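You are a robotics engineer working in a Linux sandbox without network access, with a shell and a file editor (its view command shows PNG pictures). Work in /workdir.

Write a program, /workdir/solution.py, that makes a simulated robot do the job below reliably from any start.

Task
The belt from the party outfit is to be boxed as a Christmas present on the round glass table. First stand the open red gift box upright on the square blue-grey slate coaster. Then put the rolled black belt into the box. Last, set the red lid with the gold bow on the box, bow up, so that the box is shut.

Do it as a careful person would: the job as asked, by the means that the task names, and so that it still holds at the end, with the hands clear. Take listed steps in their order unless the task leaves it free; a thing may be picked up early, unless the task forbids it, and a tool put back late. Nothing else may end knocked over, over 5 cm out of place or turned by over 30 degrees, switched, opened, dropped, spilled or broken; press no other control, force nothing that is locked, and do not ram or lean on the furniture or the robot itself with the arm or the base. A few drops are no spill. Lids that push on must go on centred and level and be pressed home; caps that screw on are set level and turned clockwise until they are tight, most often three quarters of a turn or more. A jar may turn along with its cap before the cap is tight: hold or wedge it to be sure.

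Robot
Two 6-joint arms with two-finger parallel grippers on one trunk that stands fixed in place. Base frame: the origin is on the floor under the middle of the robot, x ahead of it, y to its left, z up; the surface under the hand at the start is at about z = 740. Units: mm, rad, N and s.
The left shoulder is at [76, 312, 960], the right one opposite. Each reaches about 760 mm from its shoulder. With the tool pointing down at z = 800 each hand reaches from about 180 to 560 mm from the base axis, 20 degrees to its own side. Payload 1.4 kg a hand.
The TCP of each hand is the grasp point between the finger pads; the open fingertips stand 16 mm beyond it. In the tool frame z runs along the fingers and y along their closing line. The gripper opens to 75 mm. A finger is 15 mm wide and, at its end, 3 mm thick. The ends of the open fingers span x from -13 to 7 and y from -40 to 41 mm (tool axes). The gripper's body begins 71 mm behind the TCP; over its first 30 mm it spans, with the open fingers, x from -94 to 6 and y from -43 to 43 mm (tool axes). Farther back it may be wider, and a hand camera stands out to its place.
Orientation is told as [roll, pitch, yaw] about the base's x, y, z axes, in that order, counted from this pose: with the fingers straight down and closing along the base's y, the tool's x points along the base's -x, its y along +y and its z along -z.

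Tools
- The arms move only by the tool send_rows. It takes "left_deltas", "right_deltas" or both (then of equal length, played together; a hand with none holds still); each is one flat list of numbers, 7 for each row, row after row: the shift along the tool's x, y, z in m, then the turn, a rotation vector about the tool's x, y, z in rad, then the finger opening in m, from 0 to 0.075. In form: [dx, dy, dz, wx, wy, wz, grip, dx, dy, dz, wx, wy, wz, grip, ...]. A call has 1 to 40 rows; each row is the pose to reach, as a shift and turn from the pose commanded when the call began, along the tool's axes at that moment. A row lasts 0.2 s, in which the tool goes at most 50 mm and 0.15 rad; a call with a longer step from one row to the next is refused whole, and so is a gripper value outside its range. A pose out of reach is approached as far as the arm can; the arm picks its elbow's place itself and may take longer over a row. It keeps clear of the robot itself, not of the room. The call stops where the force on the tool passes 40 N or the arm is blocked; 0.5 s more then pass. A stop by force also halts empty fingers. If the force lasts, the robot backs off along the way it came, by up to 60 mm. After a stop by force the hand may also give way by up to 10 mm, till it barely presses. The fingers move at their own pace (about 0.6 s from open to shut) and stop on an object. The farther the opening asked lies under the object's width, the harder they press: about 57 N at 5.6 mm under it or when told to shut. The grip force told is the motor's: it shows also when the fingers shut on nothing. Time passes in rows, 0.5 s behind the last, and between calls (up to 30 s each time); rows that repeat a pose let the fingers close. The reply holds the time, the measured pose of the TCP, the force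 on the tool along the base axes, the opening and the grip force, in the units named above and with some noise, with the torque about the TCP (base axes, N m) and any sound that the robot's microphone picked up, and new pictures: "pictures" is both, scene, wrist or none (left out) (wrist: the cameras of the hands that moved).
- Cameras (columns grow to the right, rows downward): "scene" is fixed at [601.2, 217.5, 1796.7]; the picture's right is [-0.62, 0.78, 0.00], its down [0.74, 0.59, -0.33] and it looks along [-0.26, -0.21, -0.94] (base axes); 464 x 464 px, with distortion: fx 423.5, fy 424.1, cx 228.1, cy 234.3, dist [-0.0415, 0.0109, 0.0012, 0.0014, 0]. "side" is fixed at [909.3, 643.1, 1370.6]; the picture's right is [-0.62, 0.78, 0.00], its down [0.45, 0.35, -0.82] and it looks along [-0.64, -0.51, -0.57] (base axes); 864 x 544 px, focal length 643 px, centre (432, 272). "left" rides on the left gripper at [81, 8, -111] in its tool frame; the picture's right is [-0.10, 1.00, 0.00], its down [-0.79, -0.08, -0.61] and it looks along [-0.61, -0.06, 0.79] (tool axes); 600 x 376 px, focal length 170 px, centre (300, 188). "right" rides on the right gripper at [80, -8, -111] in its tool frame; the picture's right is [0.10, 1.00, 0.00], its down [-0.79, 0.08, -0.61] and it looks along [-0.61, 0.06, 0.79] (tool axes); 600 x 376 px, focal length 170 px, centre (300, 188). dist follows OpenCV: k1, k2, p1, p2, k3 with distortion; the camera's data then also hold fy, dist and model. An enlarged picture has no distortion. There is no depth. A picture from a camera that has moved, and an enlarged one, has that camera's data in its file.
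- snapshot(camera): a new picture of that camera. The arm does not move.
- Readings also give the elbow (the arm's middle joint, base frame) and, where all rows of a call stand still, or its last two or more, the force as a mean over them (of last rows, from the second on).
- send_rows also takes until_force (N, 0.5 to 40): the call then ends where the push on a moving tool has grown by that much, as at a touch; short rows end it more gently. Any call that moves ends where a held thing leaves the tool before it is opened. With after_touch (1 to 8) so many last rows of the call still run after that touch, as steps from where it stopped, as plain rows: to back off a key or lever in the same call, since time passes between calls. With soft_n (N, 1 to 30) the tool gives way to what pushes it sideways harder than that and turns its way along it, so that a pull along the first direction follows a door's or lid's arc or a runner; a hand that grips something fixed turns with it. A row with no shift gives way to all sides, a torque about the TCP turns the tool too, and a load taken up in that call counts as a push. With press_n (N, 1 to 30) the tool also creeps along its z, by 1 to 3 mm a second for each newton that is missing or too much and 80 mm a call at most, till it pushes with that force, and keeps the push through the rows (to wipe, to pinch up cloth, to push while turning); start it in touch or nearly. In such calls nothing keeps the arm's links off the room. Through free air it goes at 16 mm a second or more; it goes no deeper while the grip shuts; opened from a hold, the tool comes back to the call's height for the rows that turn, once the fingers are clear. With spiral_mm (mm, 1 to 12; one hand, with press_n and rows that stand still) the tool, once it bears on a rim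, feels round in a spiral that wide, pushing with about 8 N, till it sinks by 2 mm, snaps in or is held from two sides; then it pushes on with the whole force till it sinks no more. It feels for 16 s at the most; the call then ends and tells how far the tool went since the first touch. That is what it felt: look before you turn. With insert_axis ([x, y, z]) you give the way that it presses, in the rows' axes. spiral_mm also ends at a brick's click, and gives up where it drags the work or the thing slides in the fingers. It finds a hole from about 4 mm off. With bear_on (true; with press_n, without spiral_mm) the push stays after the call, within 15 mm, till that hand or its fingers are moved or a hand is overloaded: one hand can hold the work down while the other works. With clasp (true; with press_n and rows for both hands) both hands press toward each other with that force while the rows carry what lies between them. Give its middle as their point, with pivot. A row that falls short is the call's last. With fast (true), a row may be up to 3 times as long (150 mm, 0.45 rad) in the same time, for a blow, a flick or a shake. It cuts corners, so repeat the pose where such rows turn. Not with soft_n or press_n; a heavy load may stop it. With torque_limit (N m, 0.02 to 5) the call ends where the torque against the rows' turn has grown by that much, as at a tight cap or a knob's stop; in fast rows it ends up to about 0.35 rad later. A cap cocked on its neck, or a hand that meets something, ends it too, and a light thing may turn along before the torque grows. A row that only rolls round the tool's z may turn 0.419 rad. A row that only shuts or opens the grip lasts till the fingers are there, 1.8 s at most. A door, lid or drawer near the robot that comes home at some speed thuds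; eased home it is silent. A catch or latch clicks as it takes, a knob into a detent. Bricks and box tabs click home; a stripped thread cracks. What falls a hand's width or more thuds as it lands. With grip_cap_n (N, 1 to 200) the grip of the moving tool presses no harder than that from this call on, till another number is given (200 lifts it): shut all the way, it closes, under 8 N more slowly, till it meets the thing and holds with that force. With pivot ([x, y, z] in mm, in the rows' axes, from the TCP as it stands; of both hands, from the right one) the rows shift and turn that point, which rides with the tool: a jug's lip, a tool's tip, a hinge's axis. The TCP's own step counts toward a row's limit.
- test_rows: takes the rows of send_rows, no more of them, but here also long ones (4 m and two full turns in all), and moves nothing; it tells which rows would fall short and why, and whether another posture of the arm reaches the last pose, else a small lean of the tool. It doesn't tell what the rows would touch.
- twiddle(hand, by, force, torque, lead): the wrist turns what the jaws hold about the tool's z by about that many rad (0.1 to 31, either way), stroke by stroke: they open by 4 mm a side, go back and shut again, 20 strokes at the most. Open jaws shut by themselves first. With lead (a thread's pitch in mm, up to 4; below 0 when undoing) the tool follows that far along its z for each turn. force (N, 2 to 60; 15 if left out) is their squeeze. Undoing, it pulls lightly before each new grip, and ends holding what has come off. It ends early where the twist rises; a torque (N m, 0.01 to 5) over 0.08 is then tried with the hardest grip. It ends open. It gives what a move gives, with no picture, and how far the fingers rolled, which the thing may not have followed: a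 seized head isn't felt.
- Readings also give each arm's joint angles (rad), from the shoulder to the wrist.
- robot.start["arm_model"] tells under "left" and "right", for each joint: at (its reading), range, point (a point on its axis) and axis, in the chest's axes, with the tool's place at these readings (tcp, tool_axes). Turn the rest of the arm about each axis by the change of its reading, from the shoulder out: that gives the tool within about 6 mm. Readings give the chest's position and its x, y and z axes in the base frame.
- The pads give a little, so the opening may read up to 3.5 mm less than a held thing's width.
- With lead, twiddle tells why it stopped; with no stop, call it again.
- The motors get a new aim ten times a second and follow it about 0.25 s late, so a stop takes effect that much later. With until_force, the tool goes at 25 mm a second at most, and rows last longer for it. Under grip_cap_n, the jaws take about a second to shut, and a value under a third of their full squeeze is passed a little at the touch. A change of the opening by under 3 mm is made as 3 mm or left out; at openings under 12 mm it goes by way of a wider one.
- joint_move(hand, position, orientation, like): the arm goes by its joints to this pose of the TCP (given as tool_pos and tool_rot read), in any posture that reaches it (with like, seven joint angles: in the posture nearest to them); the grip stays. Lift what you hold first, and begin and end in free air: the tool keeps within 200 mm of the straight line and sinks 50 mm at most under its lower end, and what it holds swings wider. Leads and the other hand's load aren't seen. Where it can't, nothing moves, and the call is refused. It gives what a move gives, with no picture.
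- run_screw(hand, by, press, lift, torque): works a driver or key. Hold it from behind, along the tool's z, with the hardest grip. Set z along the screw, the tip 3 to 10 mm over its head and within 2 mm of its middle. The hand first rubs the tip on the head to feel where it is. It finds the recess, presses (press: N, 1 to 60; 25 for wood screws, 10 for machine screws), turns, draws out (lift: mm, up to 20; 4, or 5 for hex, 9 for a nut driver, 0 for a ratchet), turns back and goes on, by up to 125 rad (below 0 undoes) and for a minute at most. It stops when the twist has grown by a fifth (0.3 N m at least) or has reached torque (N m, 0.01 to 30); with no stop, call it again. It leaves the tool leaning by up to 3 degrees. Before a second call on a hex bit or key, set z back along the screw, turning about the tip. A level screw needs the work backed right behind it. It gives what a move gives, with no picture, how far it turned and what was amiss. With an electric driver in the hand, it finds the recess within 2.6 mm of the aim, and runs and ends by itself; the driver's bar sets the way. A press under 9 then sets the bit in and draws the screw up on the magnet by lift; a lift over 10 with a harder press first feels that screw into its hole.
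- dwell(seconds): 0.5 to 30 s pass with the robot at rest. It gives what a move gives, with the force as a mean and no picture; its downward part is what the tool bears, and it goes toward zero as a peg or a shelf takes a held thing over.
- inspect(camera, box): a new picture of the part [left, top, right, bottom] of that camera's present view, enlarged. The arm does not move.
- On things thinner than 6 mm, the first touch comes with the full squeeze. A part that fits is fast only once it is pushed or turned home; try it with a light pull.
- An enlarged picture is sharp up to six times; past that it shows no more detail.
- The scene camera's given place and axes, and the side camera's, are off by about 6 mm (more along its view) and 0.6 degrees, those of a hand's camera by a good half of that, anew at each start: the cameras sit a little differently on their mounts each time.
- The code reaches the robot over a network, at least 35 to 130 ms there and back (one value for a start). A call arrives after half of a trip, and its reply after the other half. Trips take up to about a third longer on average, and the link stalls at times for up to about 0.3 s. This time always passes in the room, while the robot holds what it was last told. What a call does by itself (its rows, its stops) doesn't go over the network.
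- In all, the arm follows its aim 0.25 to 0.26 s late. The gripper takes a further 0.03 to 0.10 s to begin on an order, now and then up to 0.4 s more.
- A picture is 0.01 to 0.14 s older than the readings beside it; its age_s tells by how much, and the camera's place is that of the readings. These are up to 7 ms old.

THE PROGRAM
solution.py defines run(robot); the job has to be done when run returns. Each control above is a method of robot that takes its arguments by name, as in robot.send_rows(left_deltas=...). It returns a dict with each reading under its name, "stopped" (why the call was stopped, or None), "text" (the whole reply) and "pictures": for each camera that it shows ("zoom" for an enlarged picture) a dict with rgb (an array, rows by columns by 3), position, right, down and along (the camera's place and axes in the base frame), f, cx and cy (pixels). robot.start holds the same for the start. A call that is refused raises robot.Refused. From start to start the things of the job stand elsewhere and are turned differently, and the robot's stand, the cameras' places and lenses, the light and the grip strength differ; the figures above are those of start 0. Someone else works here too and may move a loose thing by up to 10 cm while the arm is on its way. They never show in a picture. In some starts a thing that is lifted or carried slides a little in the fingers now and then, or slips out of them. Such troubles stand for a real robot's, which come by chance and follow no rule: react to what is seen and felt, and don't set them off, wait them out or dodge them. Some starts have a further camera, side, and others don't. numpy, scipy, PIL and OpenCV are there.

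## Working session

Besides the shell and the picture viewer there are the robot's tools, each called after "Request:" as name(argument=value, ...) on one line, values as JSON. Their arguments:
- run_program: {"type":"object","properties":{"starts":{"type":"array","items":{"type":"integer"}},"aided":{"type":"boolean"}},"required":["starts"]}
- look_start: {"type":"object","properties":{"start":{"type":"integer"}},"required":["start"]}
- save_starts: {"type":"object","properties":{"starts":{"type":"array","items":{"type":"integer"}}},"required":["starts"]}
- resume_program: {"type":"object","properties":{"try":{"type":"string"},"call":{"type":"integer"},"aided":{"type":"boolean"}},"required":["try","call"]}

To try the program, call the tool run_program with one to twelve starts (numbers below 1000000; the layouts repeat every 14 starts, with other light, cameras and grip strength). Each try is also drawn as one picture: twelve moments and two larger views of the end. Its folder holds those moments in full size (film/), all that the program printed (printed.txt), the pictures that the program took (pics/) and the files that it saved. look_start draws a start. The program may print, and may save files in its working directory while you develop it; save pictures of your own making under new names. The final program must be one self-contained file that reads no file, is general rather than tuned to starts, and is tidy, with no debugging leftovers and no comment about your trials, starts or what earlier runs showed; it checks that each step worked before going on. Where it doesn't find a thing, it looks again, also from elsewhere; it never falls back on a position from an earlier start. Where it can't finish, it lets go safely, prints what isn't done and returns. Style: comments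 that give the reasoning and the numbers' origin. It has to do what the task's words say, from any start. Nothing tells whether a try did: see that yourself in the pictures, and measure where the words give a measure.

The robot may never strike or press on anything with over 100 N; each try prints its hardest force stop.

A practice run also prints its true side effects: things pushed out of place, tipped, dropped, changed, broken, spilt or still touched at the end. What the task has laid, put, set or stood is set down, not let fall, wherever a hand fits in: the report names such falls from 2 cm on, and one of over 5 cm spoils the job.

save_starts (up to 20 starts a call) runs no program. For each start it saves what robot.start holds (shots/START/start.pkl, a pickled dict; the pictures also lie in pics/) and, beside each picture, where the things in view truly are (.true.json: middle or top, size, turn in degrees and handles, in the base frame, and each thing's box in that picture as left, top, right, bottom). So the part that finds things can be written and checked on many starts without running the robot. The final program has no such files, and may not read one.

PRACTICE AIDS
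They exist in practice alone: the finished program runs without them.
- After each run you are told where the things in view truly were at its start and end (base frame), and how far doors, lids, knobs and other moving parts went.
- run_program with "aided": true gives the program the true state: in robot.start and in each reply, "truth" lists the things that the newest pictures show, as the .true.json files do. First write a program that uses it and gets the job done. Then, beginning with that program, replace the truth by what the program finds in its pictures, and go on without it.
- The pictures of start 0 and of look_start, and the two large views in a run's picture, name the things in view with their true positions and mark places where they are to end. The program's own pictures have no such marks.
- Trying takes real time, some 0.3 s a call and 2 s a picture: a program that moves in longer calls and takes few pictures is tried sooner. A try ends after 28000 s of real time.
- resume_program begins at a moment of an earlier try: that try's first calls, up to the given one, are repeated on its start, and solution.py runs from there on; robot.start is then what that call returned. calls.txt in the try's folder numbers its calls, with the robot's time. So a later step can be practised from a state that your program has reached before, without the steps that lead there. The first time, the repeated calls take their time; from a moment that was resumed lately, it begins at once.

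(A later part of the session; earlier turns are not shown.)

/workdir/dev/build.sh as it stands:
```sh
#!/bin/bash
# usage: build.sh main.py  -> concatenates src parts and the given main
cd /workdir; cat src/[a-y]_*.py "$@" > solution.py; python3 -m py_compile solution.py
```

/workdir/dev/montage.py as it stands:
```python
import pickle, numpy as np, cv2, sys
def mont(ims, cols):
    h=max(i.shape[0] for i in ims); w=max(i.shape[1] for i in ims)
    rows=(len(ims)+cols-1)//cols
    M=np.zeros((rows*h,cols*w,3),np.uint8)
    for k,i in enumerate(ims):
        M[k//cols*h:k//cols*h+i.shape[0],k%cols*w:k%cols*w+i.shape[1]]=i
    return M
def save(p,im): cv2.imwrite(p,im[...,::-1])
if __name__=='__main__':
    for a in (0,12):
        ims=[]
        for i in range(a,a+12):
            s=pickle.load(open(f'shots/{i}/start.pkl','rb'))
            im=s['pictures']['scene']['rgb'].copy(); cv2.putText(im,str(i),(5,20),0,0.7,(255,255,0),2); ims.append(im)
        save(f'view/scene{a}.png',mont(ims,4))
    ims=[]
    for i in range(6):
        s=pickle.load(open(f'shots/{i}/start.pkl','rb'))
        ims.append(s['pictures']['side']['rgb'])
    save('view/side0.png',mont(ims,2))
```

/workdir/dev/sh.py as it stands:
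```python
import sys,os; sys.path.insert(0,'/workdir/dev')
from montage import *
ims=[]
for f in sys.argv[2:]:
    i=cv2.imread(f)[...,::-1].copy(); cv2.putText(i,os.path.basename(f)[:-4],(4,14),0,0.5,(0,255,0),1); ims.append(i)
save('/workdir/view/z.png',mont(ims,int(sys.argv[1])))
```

```bash
cd /workdir && cp solution.py dev/final_024.py && dev/build.sh dev/spy.py dev/m1.py && tail -5 solution.py
```

```text
_run=run
def run(robot):
    import contextlib
    with contextlib.redirect_stdout(open('log.txt','w',buffering=1)): _run(spied(robot))
    print(''.join(l[:130].rstrip()+'\n' for l in open('log.txt') if l.startswith(('Setback','GAVE','   !!','Not','Done'))))
```

Request:
run_program(starts=[17,19,20,21,22,23,24,25,26,27,28,29], aided=true)

```text
start 17: the program ran to its end; ended at 167 s after 133 calls; force stops 0; side effects: none; picture: runs/025_start17/film.png
truly, at the start (base frame, mm): gift box middle [456.0, 216.0, 788.0], turned 112.0 degrees; slate coaster middle [301.0, -16.0, 742.0], turned 33.0 degrees; rolled belt middle [416.0, -244.0, 759.0], turned 72.0 degrees; gift box top [456.0, 216.0, 744.0], turned 112.0 degrees; gift box lid middle [641.0, -91.0, 766.0], turned 110.0 degrees
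truly, at the end (base frame, mm): gift box middle [301.0, -14.0, 793.0], turned 48.0 degrees; slate coaster middle [301.0, -16.0, 742.0], turned 33.0 degrees; rolled belt middle [305.0, -9.0, 767.0], turned 95.0 degrees; gift box top [301.0, -14.0, 748.0], turned 48.0 degrees; gift box lid middle [301.0, -14.0, 841.0], turned 48.0 degrees
Done: the belt is in the shut box, which stands on the coaster.

start 19: the program ran to its end; ended at 161 s after 132 calls; force stops 0; side effects: none; picture: runs/025_start19/film.png
truly, at the start (base frame, mm): gift box middle [560.0, 175.0, 788.0], turned 89.0 degrees; slate coaster middle [419.0, 77.0, 742.0], turned -86.0 degrees; rolled belt middle [418.0, -248.0, 759.0], turned -164.0 degrees; gift box top [560.0, 175.0, 744.0], turned 89.0 degrees; gift box lid middle [574.0, -32.0, 766.0], turned 45.0 degrees
truly, at the end (base frame, mm): gift box middle [418.0, 78.0, 793.0], turned 46.0 degrees; slate coaster middle [419.0, 77.0, 742.0], turned -86.0 degrees; rolled belt middle [411.0, 71.0, 767.0], turned -90.0 degrees; gift box top [418.0, 78.0, 748.0], turned 46.0 degrees; gift box lid middle [418.0, 79.0, 841.0], turned 46.0 degrees
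Done: the belt is in the shut box, which stands on the coaster.

start 20: the program ran to its end; ended at 156 s after 130 calls; force stops 0; side effects: none; picture: runs/025_start20/film.png
truly, at the start (base frame, mm): gift box middle [479.0, 196.0, 788.0], turned 126.0 degrees; slate coaster middle [354.0, -11.0, 742.0], turned 106.0 degrees; rolled belt middle [294.0, -220.0, 759.0], turned -7.0 degrees; gift box top [479.0, 196.0, 744.0], turned 126.0 degrees; gift box lid middle [567.0, -147.0, 766.0], turned -173.0 degrees
truly, at the end (base frame, mm): gift box middle [353.0, -9.0, 793.0], turned 46.0 degrees; slate coaster middle [354.0, -11.0, 742.0], turned 106.0 degrees; rolled belt middle [348.0, -14.0, 767.0], turned -84.0 degrees; gift box top [353.0, -9.0, 748.0], turned 46.0 degrees; gift box lid middle [354.0, -8.0, 841.0], turned -134.0 degrees
Done: the belt is in the shut box, which stands on the coaster.

start 21: the program ran to its end; ended at 184 s after 151 calls; force stops 0; side effects: none; picture: runs/025_start21/film.png
truly, at the start (base frame, mm): gift box middle [531.0, 282.0, 788.0], turned -20.0 degrees; slate coaster middle [354.0, 168.0, 742.0], turned -102.0 degrees; rolled belt middle [421.0, -210.0, 759.0], turned -172.0 degrees; gift box top [531.0, 282.0, 744.0], turned -20.0 degrees; gift box lid middle [624.0, 31.0, 766.0], turned -180.0 degrees
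truly, at the end (base frame, mm): gift box middle [351.0, 171.0, 793.0], turned -122.0 degrees; slate coaster middle [354.0, 168.0, 742.0], turned -102.0 degrees; rolled belt middle [349.0, 163.0, 767.0], turned -75.0 degrees; gift box top [351.0, 171.0, 748.0], turned -122.0 degrees; gift box lid middle [351.0, 172.0, 841.0], turned 148.0 degrees
   !! moved 21 box [531.0, 282.0, 788.0] [572.0, 236.0, 789.0] yaw -20.0 -20.0 tilt 0 [[190.0, 439.0, 990.0], [189.0, -440.0, 990.
Setback: the box is not where it was.
Done: the belt is in the shut box, which stands on the coaster.

start 22: the program ran to its end; ended at 546 s after 576 calls; force stops 0; side effects: none; picture: runs/025_start22/film.png
truly, at the start (base frame, mm): gift box middle [682.0, 201.0, 788.0], turned -56.0 degrees; slate coaster middle [383.0, 243.0, 742.0], turned 55.0 degrees; rolled belt middle [427.0, -121.0, 759.0], turned -125.0 degrees; gift box top [682.0, 201.0, 744.0], turned -56.0 degrees; gift box lid middle [654.0, -1.0, 766.0], turned -172.0 degrees
truly, at the end (base frame, mm): gift box middle [391.0, 246.0, 793.0], turned -25.0 degrees; gift box lid middle [391.0, 247.0, 841.0], turned -115.0 degrees
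   !! 78 stopped in row 10 (left hand): the held thing left the tool; the commanded pose is now the measured one ["left joints all
Setback: the left arm was stopped (stopped in row 10 (left hand): the held thing left the tool; the commanded pose is now the meas
Setback: the fingers did not get down beside the lid.
Setback: the fingers did not get down beside the lid.
Setback: the lid is not where it was.
Setback: the box is not to be seen.
Setback: the box is not to be seen.
Setback: the box is not to be seen.
Setback: the box is not to be seen.
Setback: the box is not to be seen.
Setback: the box is not to be seen.
Setback: the box is not to be seen.
Setback: the box is not to be seen.
Setback: the box is not to be seen.
Not done: shutting the box with the lid.

start 23: the program ran to its end; ended at 165 s after 132 calls; force stops 0; side effects: none; picture: runs/025_start23/film.png
truly, at the start (base frame, mm): gift box middle [533.0, 193.0, 788.0], turned 0.0 degrees; slate coaster middle [325.0, 185.0, 742.0], turned 168.0 degrees; rolled belt middle [330.0, -200.0, 759.0], turned 152.0 degrees; gift box top [533.0, 193.0, 744.0], turned 0.0 degrees; gift box lid middle [578.0, -28.0, 766.0], turned -52.0 degrees
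truly, at the end (base frame, mm): gift box middle [324.0, 186.0, 793.0], turned -29.0 degrees; slate coaster middle [325.0, 185.0, 742.0], turned 168.0 degrees; rolled belt middle [323.0, 184.0, 767.0], turned -75.0 degrees; gift box top [324.0, 186.0, 748.0], turned -29.0 degrees; gift box lid middle [324.0, 187.0, 841.0], turned -29.0 degrees
Done: the belt is in the shut box, which stands on the coaster.

start 24: the program ran to its end; ended at 171 s after 134 calls; force stops 0; side effects: none; picture: runs/025_start24/film.png
truly, at the start (base frame, mm): gift box middle [612.0, 170.0, 788.0], turned 56.0 degrees; slate coaster middle [416.0, 126.0, 742.0], turned 0.0 degrees; rolled belt middle [378.0, -206.0, 759.0], turned -47.0 degrees; gift box top [612.0, 170.0, 744.0], turned 56.0 degrees; gift box lid middle [727.0, -45.0, 766.0], turned -148.0 degrees
truly, at the end (base frame, mm): gift box middle [415.0, 126.0, 793.0], turned 50.0 degrees; slate coaster middle [416.0, 126.0, 742.0], turned 0.0 degrees; rolled belt middle [408.0, 118.0, 767.0], turned -87.0 degrees; gift box top [415.0, 126.0, 748.0], turned 50.0 degrees; gift box lid middle [416.0, 126.0, 841.0], turned -130.0 degrees
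Done: the belt is in the shut box, which stands on the coaster.

start 25: the program ran to its end; ended at 182 s after 146 calls; force stops 0; side effects: none; picture: runs/025_start25/film.png
truly, at the start (base frame, mm): gift box middle [548.0, 157.0, 788.0], turned -104.0 degrees; slate coaster middle [359.0, 209.0, 742.0], turned 102.0 degrees; rolled belt middle [379.0, -110.0, 759.0], turned -152.0 degrees; gift box top [548.0, 157.0, 744.0], turned -104.0 degrees; gift box lid middle [564.0, -37.0, 766.0], turned 174.0 degrees
truly, at the end (base frame, mm): gift box middle [357.0, 210.0, 793.0], turned -121.0 degrees; slate coaster middle [359.0, 209.0, 742.0], turned 102.0 degrees; rolled belt middle [355.0, 210.0, 767.0], turned -78.0 degrees; gift box top [357.0, 210.0, 748.0], turned -121.0 degrees; gift box lid middle [358.0, 210.0, 841.0], turned 149.0 degrees
   !! moved 99 lid [564.0, -37.0, 766.0] [592.0, -83.0, 766.0] yaw 174.0 171.0 tilt 0 [[189.0, 452.0, 991.0], [190.0, -441.0, 990.
Setback: the lid is not where it was.
Done: the belt is in the shut box, which stands on the coaster.

start 26: the program ran to its end; ended at 213 s after 165 calls; force stops 0; side effects: none; picture: runs/025_start26/film.png
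truly, at the start (base frame, mm): gift box middle [695.0, 159.0, 788.0], turned -29.0 degrees; slate coaster middle [386.0, 128.0, 742.0], turned -21.0 degrees; rolled belt middle [321.0, -220.0, 759.0], turned 89.0 degrees; gift box top [695.0, 159.0, 744.0], turned -29.0 degrees; gift box lid middle [525.0, -152.0, 766.0], turned -86.0 degrees
truly, at the end (base frame, mm): gift box middle [387.0, 128.0, 793.0], turned 45.0 degrees; slate coaster middle [386.0, 128.0, 742.0], turned -21.0 degrees; rolled belt middle [390.0, 133.0, 767.0], turned 92.0 degrees; gift box top [387.0, 128.0, 748.0], turned 45.0 degrees; gift box lid middle [388.0, 128.0, 841.0], turned -135.0 degrees
   !! moved 19 box [695.0, 159.0, 788.0] [727.0, 89.0, 789.0] yaw -29.0 -28.0 tilt 0 [[190.0, 439.0, 991.0], [189.0, -439.0, 990.0
Setback: the box is not where it was.
Setback: the fingers did not get down beside the box.
Done: the belt is in the shut box, which stands on the coaster.

start 27: the program ran to its end; ended at 210 s after 159 calls; force stops 0; side effects: none; picture: runs/025_start27/film.png
truly, at the start (base frame, mm): gift box middle [675.0, 183.0, 788.0], turned -84.0 degrees; slate coaster middle [461.0, 133.0, 742.0], turned 21.0 degrees; rolled belt middle [417.0, -225.0, 759.0], turned 85.0 degrees; gift box top [675.0, 183.0, 744.0], turned -84.0 degrees; gift box lid middle [576.0, -214.0, 766.0], turned -136.0 degrees
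truly, at the end (base frame, mm): gift box middle [462.0, 135.0, 793.0], turned -133.0 degrees; slate coaster middle [461.0, 133.0, 742.0], turned 21.0 degrees; rolled belt middle [461.0, 137.0, 767.0], turned 94.0 degrees; gift box top [462.0, 135.0, 748.0], turned -133.0 degrees; gift box lid middle [463.0, 136.0, 841.0], turned -133.0 degrees
Setback: held like this, the belt can't be put in its place.
Done: the belt is in the shut box, which stands on the coaster.

start 28: the program ran to its end; ended at 177 s after 139 calls; force stops 0; side effects: none; picture: runs/025_start28/film.png
truly, at the start (base frame, mm): gift box middle [577.0, 167.0, 788.0], turned -95.0 degrees; slate coaster middle [418.0, 142.0, 742.0], turned -42.0 degrees; rolled belt middle [326.0, -240.0, 759.0], turned -99.0 degrees; gift box top [577.0, 167.0, 744.0], turned -95.0 degrees; gift box lid middle [517.0, -132.0, 766.0], turned 68.0 degrees
truly, at the end (base frame, mm): gift box middle [418.0, 144.0, 793.0], turned -128.0 degrees; slate coaster middle [418.0, 142.0, 742.0], turned -42.0 degrees; rolled belt middle [414.0, 137.0, 767.0], turned -84.0 degrees; gift box top [418.0, 144.0, 748.0], turned -128.0 degrees; gift box lid middle [418.0, 145.0, 841.0], turned 52.0 degrees
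   !! moved 19 box [577.0, 167.0, 788.0] [668.0, 163.0, 789.0] yaw -95.0 -96.0 tilt 0 [[188.0, 440.0, 991.0], [190.0, -440.0, 990.
Setback: the box is not where it was.
Done: the belt is in the shut box, which stands on the coaster.

start 29: the program ran to its end; ended at 161 s after 132 calls; force stops 0; side effects: none; picture: runs/025_start29/film.png
truly, at the start (base frame, mm): gift box middle [549.0, 232.0, 788.0], turned 158.0 degrees; slate coaster middle [361.0, 90.0, 742.0], turned 49.0 degrees; rolled belt middle [428.0, -119.0, 759.0], turned 116.0 degrees; gift box top [549.0, 232.0, 744.0], turned 158.0 degrees; gift box lid middle [631.0, -112.0, 766.0], turned -24.0 degrees
truly, at the end (base frame, mm): gift box middle [362.0, 94.0, 793.0], turned 147.0 degrees; slate coaster middle [361.0, 90.0, 742.0], turned 49.0 degrees; rolled belt middle [363.0, 97.0, 767.0], turned 98.0 degrees; gift box top [362.0, 94.0, 748.0], turned 147.0 degrees; gift box lid middle [362.0, 95.0, 841.0], turned 57.0 degrees
Done: the belt is in the shut box, which stands on the coaster.
```

```bash
cd /workdir; sed -n '/^ *7[0-9] /,$p' runs/025_start22/log.txt | grep -v "examine.* no " | head -150 | cut -c1-235
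```

```text
 70 go l err [ 0.1 -0.1  0.2] 0.2 F[-1.   0.9 -0.5]
 71 go l err [-0.8 -0.   2.4] 0.2 F[-1.6  1.   1.4]
 72 grip l to 0.0 w34.1 z777.6
 73 check_load d [-3.2 -2.8 -2.3] [-0.2 -0.5  1.8] w34.1 | bel:210of228 [ 441.6 -106.2  739.9] y-123.9 t0.6 true [426.0, -124.0, 759.0] y-123.0 t1 foot 739.0
 74 go l err [ -3.7   3.1 -10. ] 1.3 F[  6.7 -11.7   0. ]
 75 go l err [-4.   2.3 -7.6] 1.3 F[-0.7  1.4 -3.4]
 76 go l err [-2.5  1.1 -4.4] 0.9 F[-0.3  0.3 -2.9]
 77 check_load d [ -0.5  -2.7 -12.6] [-0.2  0.   2.2] w29.1 | bel:222of231 [ 436.5 -102.8  748.1] y-121.8 t1.3 true [421.0, -121.0, 765.0] y-121.0 t2 foot 745.0
   !! 78 stopped in row 10 (left hand): the held thing left the tool; the commanded pose is now the measured one ["left joints allow a turn about the tool's z of: [2.793, -1.396]", 'stopped in row 10 (left hand): the held thing left th
 78 go SETBACK the left arm was stopped (stopped in row 10 (left hand): the held thing left the tool; the commanded pose is now the measured one) | bel:222of231
Setback: the left arm was stopped (stopped in row 10 (left hand): the held thing left the tool; the commanded pose is now the measured one).
 80 go l err [ 0.9  0.9 -0.3] 0.1 F[ 2.2 -2.6  1.3]
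 81 go l err [ 0.2  2.5 -1.3] 0.3 F[3.4 1.2 2.5]
 82 examine lid scene [658.5  -0.2 743.2] y7.7 t0.1 | lid:129of190
 82 find lid [658.9  -0.8 740. ] y7.7 t0.0 true [654.0, -1.0, 766.0] y-172.0 t0 foot 740.0
 83 examine box scene [389.1 241.7 742. ] y58.5 t0.5 | box:298of304
 83 find box [389.2 241.3 744. ] y58.5 t0.1 true [384.0, 242.0, 793.0] y-31.0 t0 foot 745.0
 84 examine belt scene [428.4 -52.  738.7] y-118.1 t0.3 | bel:234of259
 84 find belt [428.7 -51.5 740. ] y-118.1 t0.0 true [416.0, -68.0, 759.0] y-116.0 t1 foot 739.0
 84 choose belt left c3.8 pitch 25 m0.93/0.90 skew 0 seat [377.2 242.8 748. ] y5.5 t0.1
 85 go l err [ 0.5 -0.3 -0.1] 0.3 F[-1.1  2.   0.4]
 87 sight l dE [-1.1 -4.   0.9] 0.8 E [ 4.8  3.2 -4.2] [ 1.8 -0.2 -1.8] | lid:93of106/0of0 bel:176of189/243of256 sp [1.2 2.  0.4 0.3 0.1 0.4]
 87 choose belt left c3.7 pitch 25 m0.36/0.91 skew 0 seat [385.5 256.5 748. ] y-84.5 t0.1
 88 go l err [-0.3 -0.7  1.4] 0.4 F[-9.  11.9 -0.5]
 90 sight l dE [ 1.5  2.6 -1.6] 1.1 E [ 7.7  5.7 -7.2] [ 0.4  2.7 -2.2] | lid:103of122/0of0 box:118of128/0of0 bel:197of212/245of263 sp [0.9 0.8 0.4 0.1 0.1 0.2]
 91 go l err [-0.2  0.3  0.1] 0.3 F[ 5.4 -6.9  1.6]
 93 sight l dE [-0.2 -0.8 -0.9] 0.1 E [ 7.4  5.  -8.3] [ 0.3  2.7 -2.2] | lid:89of110/0of0 box:118of123/0of0 bel:190of210/237of252 sp [1.  0.8 0.3 0.1 0.1 0.2]
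 94 go l err [-2.1  1.  -4.4] 0.7 F[-5.3  5.9  1.1]
 95 go l err [ 0.1  1.1 -1. ] 0.3 F[-1.9  1.5 -1.1]
 96 go l err [-1.4  1.  -2.1] 0.4 F[-4.6  7.3 -1.7]
 97 go l err [-0.4  1.7 -1.2] 0.2 F[-5.1  5.9  0. ]
 98 go l err [-2.1  0.9 -0.6] 0.7 F[-2.9  4.2  1. ]
 99 grip l to 0.0 w35.6 z774.8
100 check_load d [-2.1 -3.1  0.1] [ 0.2 -0.7  1.2] w35.6 | bel:187of228 [428.  -53.8 739.1] y-114.6 t0.5 true [416.0, -69.0, 759.0] y-114.0 t1 foot 739.0
101 go l err [ -3.3   4.5 -13.9] 1.8 F[ 0.  -0.5 -4.2]
102 go l err [ 0.6 -1.4  0.3] 0.4 F[ 7.3 -9.3 -2.7]
103 check_load d [ 0.1 -0.   0. ] [-0.  -0.1 -0.1] w35.6 | bel:212of229 [428.6 -55.5 764.3] y-114.8 t1.0 true [416.0, -70.0, 783.0] y-114.0 t1 foot 763.0
104 go l err [-5.2  1.6 -5.1] 1.6 F[-3.   0.3 -1.9]
105 check_load d [-0.2 -0.  -0.1] [-0.1  0.1 -0. ] w35.6 | bel:208of228 box:1of88 [398.3 246.8 850.5] y-174.4 t1.5 true [377.0, 241.0, 874.0] y-174.0 t1 foot 854.0
107 sight l dE [-0.9 -3.3  4.6] 0.7 E [ 3.5 -2.3 -0.7] [ 2.1 -1.5 -2.2] | lid:35of58/41of58 box:115of165/134of167 bel:170of196/198of222 sp [2.6 3.  0.4 0.3 0.2 0.4]
108 go l err [-4.5 -0.3 -4.2] 1.2 F[-3.8  1.7 -0.8]
109 go l err [-4.3  1.2 -4.6] 1.3 F[-0.4  0.3 -4.5]
110 go l err [-3.   0.8 -1.3] 0.7 F[-0.3  0.  -3.3]
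111 go l err [-1.3  0.1  0.2] 0.5 F[ 3.8 -0.8 -3.2]
112 check_load d [-0.1  0.1 -0.1] [ 0.  -0.  -0.1] w35.6 | bel:214of229 box:0of86 [402.  245.7 848. ] y-174.1 t0.4 true [380.0, 245.0, 866.0] y-174.0 t1 foot 846.0
114 sight l dE [-1.1  2.3 -0.3] 0.4 E [ 2.4  0.  -1. ] [ 2.2 -1.4 -2.6] | lid:35of61/37of62 box:109of166/132of168 bel:165of196/204of219 sp [2.6 2.9 0.4 0.3 0.2 0.4]
115 go l err [-4.6  0.6 -3.7] 1.1 F[-1.8  1.1  0.4]
116 go l err [-3.7  0.2 -3.5] 1.1 F[ 0.1  1.  -2.7]
117 go l err [-2.8  0.4 -2.4] 0.9 F[-0.5 -0.2 -3.6]
118 go l err [-0.5 -0.   1.8] 0.1 F[ 0.8 -1.4 -3. ]
119 check_load d [-0.7  0.6 -1.7] [ 0.7  0.6 -2.2] w34.4 | bel:165of185 box:52of73 [402.5 245.8 798. ] y-176.3 t0.9 true [382.0, 243.0, 816.0] y-176.0 t1 foot 796.0
121 sight l dE [ 1.4 -0.6 -0.6] 0.3 E [ 3.7 -0.5 -1.6] [ 2.3 -1.5 -2.8] | lid:34of57/34of58 box:155of186/157of186 bel:109of150/113of159 sp [2.6 2.8 0.3 0.2 0.2 0.5]
122 go l err [-3.5  0.5  1. ] 0.6 F[-0.5  1.   4.6]
123 grip l to 44.0 w44.3 z785.4
124 go l err [-1.3  0.6 -1.3] 0.4 F[ 0.5 -0.1 -2.1]
125 track True belt [399.9 248.9 748.2] y-173.4 t0.8 true [380.0, 248.0, 767.0] y-176.0 t1 foot 747.0 | bel:22of22 box:133of169
126 go l err [-0.3 -0.3 -0.6] 0.1 F[-3.2  1.2 -3.3]
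127 go l err [-0.4 -0.5  1.5] 0.4 F[-0.1  0.  -2.5]
128 examine lid scene [658.5  -0.2 743.3] y7.7 t0.1 | lid:129of190
128 find lid [658.9  -0.8 740. ] y7.7 t0.0 true [654.0, -1.0, 766.0] y-172.0 t0 foot 740.0
129 examine box scene [389.2 241.7 742. ] y58.5 t0.5 | box:298of304 bel:114of279
129 find box [389.2 241.3 744. ] y58.5 t0.1 true [384.0, 242.0, 793.0] y-31.0 t0 foot 744.0
130 examine belt scene [401.7 248.6 746.7] y-176.7 t1.3 | bel:229of271 box:105of128
130 find belt [402.8 248.4 748. ] y-176.6 t0.0 true [380.0, 248.0, 767.0] y-176.0 t1 foot 747.0
130 choose lid right c1.6 pitch 55 m0.51/0.78 skew 0 seat [389.1 241.3 815.1] y58.5 t0.1
131 go r err [ 2.2 -5.3 -2.2] 0.7 F[-13.   -7.2   2.2]
133 sight r dE [1.4 3.8 9.3] 3.9 E [1.4 3.8 9.3] [ 1.2 -3.1 -2.2] | lid:130of149/131of149 sp [3.  3.  0.3 0.2 0.2 1.6]
133 choose lid right c1.7 pitch 55 m0.46/0.76 skew 0 seat [389.1 241.3 815.1] y58.5 t0.1
134 go r err [ 2.9 -2.   3.1] 0.4 F[0.2 1.8 1.6]
136 sight r dE [-0.7  1.  -0.2] 0.2 E [1.3 5.  8.5] [ 0.9 -3.2 -2.3] | lid:148of176/151of176 sp [3.  3.  0.3 0.2 0.2 1.6]
137 go r err [-0.6 -1.1 -4. ] 0.4 F[-8.9 -4.5  2.5]
138 go r err [-0.2 -1.1 -3.4] 0.2 F[-1.6 -0.7  0. ]
139 go r err [1.1 0.7 1.1] 0.1 F[3.3 2.1 0.1]
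140 go r err [1.9 0.2 1.2] 0.4 F[ 5.   3.3 -0.5]
141 go r err [-1.1 -1.1 -3.4] 0.4 F[-4.1 -2.7  3.1]
142 grip r to 0.0 w16.7 z785.2
143 check_load d [1.9 0.1 2.7] [ 0.1 -0.4  0.4] w16.7 | lid:116of140 [659.7  -1.2 739.9] y8.2 t0.3 true [654.0, -3.0, 766.0] y-172.0 t0 foot 740.0
144 go r err [ -2.7  -0.7 -15. ] 1.4 F[ 3.4  2.3 -3.2]
145 go r err [-0.6 -1.  -4.5] 0.5 F[ 7.5  4.4 -2.2]
146 check_load d [ 0.  -0.1  0. ] [-0.1  0.   0.2] w16.7 | lid:106of140 [658.9  -2.5 760.3] y8.3 t0.4 true [653.0, -3.0, 785.0] y-171.0 t1 foot 758.0
147 go r err [ 3.8 -3.2 -2.9] 0.7 F[ 4.3  4.6 -0.6]
148 check_load d [ 0.  -0.2 -0. ] [-0.1  0.1 -0.1] w16.7 | lid:102of139 box:13of84 [395.3 228.6 874.5] y58.0 t8.4 true [392.0, 223.0, 895.0] y-122.0 t7 foot 856.0
150 watch_load r dE [ 0.9 -2.8 -6. ] 0.6 E [0.9 5.9 2. ] [ 1.6 -2.3 -3.6] | lid:104of122/99of138 box:83of90/76of77 sp [0.3 0.4 0.4 0.4 0.3 0.5]
      load [396.2 225.6 868.3] y58.1 t7.8 true [392.0, 223.0, 895.0] y-122.0 t7 foot 856.0 | box [388.9 241.3 744. ] y58.2 t0.2 true [384.0, 242.0, 793.0] y-31.0 t0 foot 744.0 | rel [ -9.2 -14.6 124.3] y-0.1 t7.7
151 go r err [ 2.5 -2.1 -4.4] 0.7 F[-2.5 -4.2  1.4]
152 go r err [ 2.3 -1.9 -3.9] 0.4 F[ 0.7 -1.6 -1.2]
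153 go r err [ 1.6 -1.7 -3.8] 0.5 F[ 1.6  0.8 -1.5]
154 go r err [ 1.3 -1.7 -3.9] 0.4 F[ 0.7 -0.6 -1.6]
156 watch_load r dE [-0.2 -0.2  0.3] 0.2 E [0.5 5.6 2.4] [ 1.7 -2.4 -3.7] | lid:97of115/99of139 box:116of121/67of67 sp [0.3 0.4 0.4 0.3 0.2 0.5]
      load [392.  230.  863.9] y58.0 t8.7 true [388.0, 227.0, 890.0] y-122.0 t8 foot 850.0 | box [389.3 241.4 744.1] y58.3 t0.3 true [384.0, 242.0, 793.0] y-31.0 t0 foot 744.0 | rel [ -7.8  -8.5 119.8] y-0.4 t8.6
157 go r err [ 1.3 -2.2 -2.2] 0.4 F[ 3.3  4.8 -2.6]
158 go r err [ 2.1 -1.5 -1. ] 0.2 F[-0.9 -0.5  0.4]
159 go r err [ 0.8 -1.5 -2.1] 0.3 F[ 2.7  4.2 -1.2]
160 go r err [ 0.3 -1.2 -2.1] 0.3 F[ 0.3  1.1 -2.9]
162 watch_load r dE [-0.1  0.  -0.3] 0.1 E [0.4 5.7 2.1] [ 1.7 -2.3 -3.8] | lid:101of117/100of137 box:119of124/69of69 sp [0.3 0.4 0.4 0.3 0.2 0.5]
      load [391.3 230.8 865.1] y58.3 t8.8 true [387.0, 228.0, 892.0] y-122.0 t9 foot 851.0 | box [389.4 241.5 744.2] y58.4 t0.4 true [384.0, 242.0, 793.0] y-31.0 t0 foot 744.0 | rel [ -7.3  -7.5 121. ] y-0.2 t8.6
163 go r err [-1.2 -2.3 -5.2] 1.0 F[-1.1 -1.3  1.8]
164 go r err [ 1.6 -4.3 -5.8] 0.8 F[-2.6 -5.2  0.3]
165 go r err [ 2.9 -1.   8.1] 1.2 F[-3.7 -7.6  2.6]
166 go r err [-1.8  8.1 22.8] 3.3 F[-3.  -6.4  7. ]
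167 check_load d [-0.3  0.2  0.1] [0.3 0.5 0.3] w16.7 | lid:58of103 box:4of25 [385.5 254.6 835.6] y59.4 t3.2 true [381.0, 254.0, 864.0] y-121.0 t3 foot 832.0
168 go r err [  1.4  -4.9 -14.3] 1.7 F[ 4.5  5.9 -0.2]
169 check_load d [-1.8 -0.4 -6.1] [-0.2  5.5 -0.8] w16.7 | lid:110of147 box:0of72 [381.7 231.2 856.9] y57.1 t7.2 true [372.0, 234.0, 888.0] y-122.0 t8 foot 848.0
171 watch_load r dE [-3.8 -3.6  1.1] 6.1 E [-4.3  1.8  4.6] [ 1.3 -8.2 -3.8] | lid:99of111/90of144 box:142of146/36of57 sp [0.7 0.6 0.5 0.5 0.4 0.6]
      load [381.3 233.4 859.5] y58.1 t8.9 true [372.0, 234.0, 888.0] y-122.0 t8 foot 848.0 | box [390.7 251.5 744.1] y58.5 t0.4 true [385.0, 252.0, 793.0] y-31.0 t0 foot 744.0 | rel [-19.6  -1.8 115.5] y-0.5 t8.5
172 go r err [ 2.8 -3.4 -7.6] 0.7 F[-3.1 -5.8 -0.5]
173 go r err [ 2.6 -2.1 -4.3] 0.8 F[ 0.5 -1.5 -1.6]
174 go r err [ 2.4 -3.  -6.9] 0.8 F[-1.1 -2.2  0.3]
175 go r err [ 2.3 -1.5 -3.8] 0.2 F[ 2.3  2.9 -1.5]
177 watch_load r dE [ 0.8 -0.1  0.9] 0.7 E [-3.8  1.7  5.6] [ 1.2 -7.5 -3.6] | lid:113of132/86of147 box:146of146/58of77 sp [0.6 0.5 0.4 0.4 0.3 0.5]
      load [384.3 246.9 864.5] y58.3 t8.9 true [375.0, 248.0, 892.0] y-121.0 t9 foot 851.0 | box [390.7 251.6 744.1] y58.6 t0.4 true [385.0, 252.0, 793.0] y-31.0 t0 foot 744.0 | rel [ -6.5   2.6 120.5] y-0.2 t8.5
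178 go r err [ 2.2 -2.9 -6.2] 0.8 F[ 4.8  5.1 -1. ]
179 go r err [ 2.3 -2.7 -5.4] 0.7 F[ 0.  -0.3 -2.5]
180 go r err [ 2.3 -2.8 -4.6] 0.6 F[ 2.5  4.7 -2.4]
181 go r err [ 2.3 -2.8 -4.5] 0.6 F[-1.   0.2 -1.8]
183 watch_load r dE [ 0.1  0.3 -0.3] 0.4 E [-3.8  1.9  5.4] [ 1.  -7.8 -3.7] | lid:129of147/99of147 box:168of168/52of73 sp [0.6 0.5 0.4 0.4 0.3 0.5]
      load [383.5 246.2 862.7] y58.3 t9.3 true [374.0, 247.0, 890.0] y-121.0 t9 foot 849.0 | box [390.7 251.6 744.1] y58.5 t0.5 true [385.0, 252.0, 793.0] y-31.0 t0 foot 744.0 | rel [ -7.6   2.8 118.7] y-0.2 t8.9
184 go r err [ 0.7 -1.5 -4.2] 0.8 F[ 0.9 -0.1  1.7]
185 go r err [ 1.1 -1.9 -5.8] 0.7 F[-4.2 -4.7 -0.5]
186 go r err [-0.8 -1.6 -7.5] 0.6 F[-5.3 -5.8  0.6]
187 go r err [ 0.6 -1.  -1.2] 0.3 F[-2.7 -3.3  1.7]
188 check_load d [0.  0.1 1.3] [ 0.4 -0.4 -0.1] w16.7 | lid:15of18 box:2of24 [393.6 250.9 812.2] y58.7 t0.6 true [386.0, 253.0, 843.0] y-122.0 t1 foot 815.0
189 grip r to 50.0 w49.6 z861.2
190 go r err [  0.2  -0.8 -13.5] 0.8 F[ 0.1  0.2 -2.9]
191 track True lid [391.8 252.8 817.1] y59.7 t5.6 true [386.0, 252.0, 841.0] y-122.0 t0 foot 815.0 | lid:113of148 box:2of13
192 go r err [ 2.   0.7 -0.9] 0.2 F[-0.1 -0.6 -1.5]
193 go r err [2.1 0.1 2.6] 1.7 F[ 3.3 -0.8  2.2]
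194 examine lid scene [390.  253.2 812.2] y148.3 t5.5 | lid:86of131 box:39of39
194 find lid [390.  253.2 812.2] y148.3 t5.5 true [386.0, 252.0, 841.0] y-122.0 t0 foot 815.0
194 choose lid left c1.1 pitch 26 m0.80/0.84 skew 0 seat [390.2 251.3 815.2] y148.5 t0.5
195 go l err [-0.6  0.1  0.8] 0.3 F[-3.4  1.8 -0.4]
197 sight l dE [ -7.6 -10.4  -2.8] 5.7 E [ -3.  -11.2  -5.6] [-2.3 -1.8 -0.1] | lid:74of95/74of95 box:20of27/15of28 sp [1.1 2.  0.6 0.7 0.4 1.1]
197 choose lid left c1.1 pitch 26 m0.87/0.92 skew 0 seat [390.2 251.3 815.2] y148.5 t0.5
198 go l err [-0.4  0.3  1.2] 0.2 F[ 0.  -0.7  1.9]
200 sight l dE [ 1.1 -1.7  2.3] 0.5 E [ -1.9 -12.3  -4. ] [-2.4 -1.6  0.7] | lid:67of85/65of85 box:18of27/13of29 sp [0.9 1.7 0.5 0.6 0.3 1.2]
201 go l err [ 0.2 -0.8 -0.8] 0.1 F[ 0.5 -0.2  0.9]
202 go l err [ 1.  -2.1 11.8] 1.3 F[-1.3  1.1 10.3]
Setback: the fingers did not get down beside the lid.
203 go l err [-0.1  2.1 -1.1] 0.4 F[ 0.2  0.1 -1.6]
204 go l err [-0.1 -0.5 -0.1] 0.3 F[ 1.  -0.4 -0.1]
205 examine lid scene [392.7 250.4 812.1] y148.7 t5.5 | lid:73of111 box:5of32
205 find lid [392.7 250.4 812.1] y148.7 t5.5 true [387.0, 251.0, 841.0] y-121.0 t0 foot 815.0
205 choose lid left c2.3 pitch 50 m0.48/0.47 skew 10 seat [390.2 251.3 815.2] y-121.5 t0.5
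206 go l err [0.1 0.3 0.4] 0.5 F[3.4 0.9 0.8]
208 sight l dE [3.1 0.3 4.8] 1.5 E [ -0.2 -10.8   2.1] [-2.3  0.6  1.4] | lid:50of70/49of70 box:8of12/9of12 sp [9.7 3.4 7.2 1.6 1.6 1.9]
208 choose lid left c2.3 pitch 50 m0.43/0.46 skew 10 seat [390.2 251.3 815.2] y-121.5 t0.5
209 go l err [-0.9 -0.7 -1.2] 0.2 F[0.5 0.6 2.8]
211 sight l dE [ 5.   2.8 -2.1] 3.1 E [ 4.9 -8.  -0.1] [ 0.1 -1.3  2. ] | lid:40of70/40of70 box:36of44/34of44 sp [2.9 3.8 1.2 0.6 0.5 0.8]
212 go l err [-0.1  0.1  0.7] 0.1 F[ 1.6  1.4 -3.1]
213 go l err [ 7.6 -6.4 13.2] 3.2 F[-2.9  1.8  8.1]
```

View /workdir/runs/025_start22/film.png

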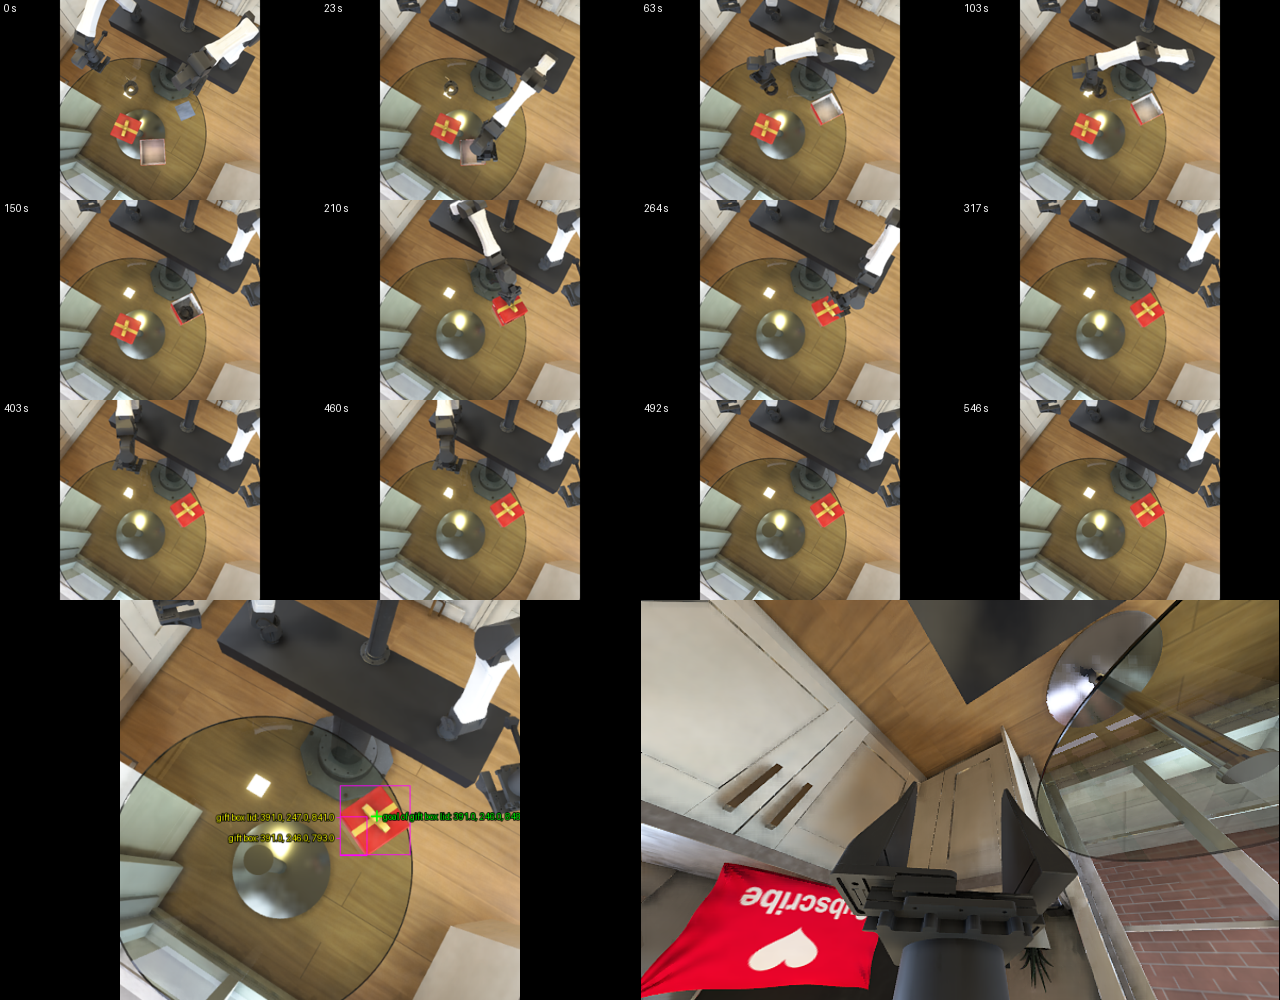

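```bash
cd /workdir && R=runs/025_start22; python3 dev/sh.py 3 $R/o161.jpg $R/o162.jpg $R/o167.jpg $R/o169.jpg $R/o182.jpg $R/o183.jpg $R/o188.jpg $R/o191.jpg $R/o194.jpg
```

```text
(no output)
```

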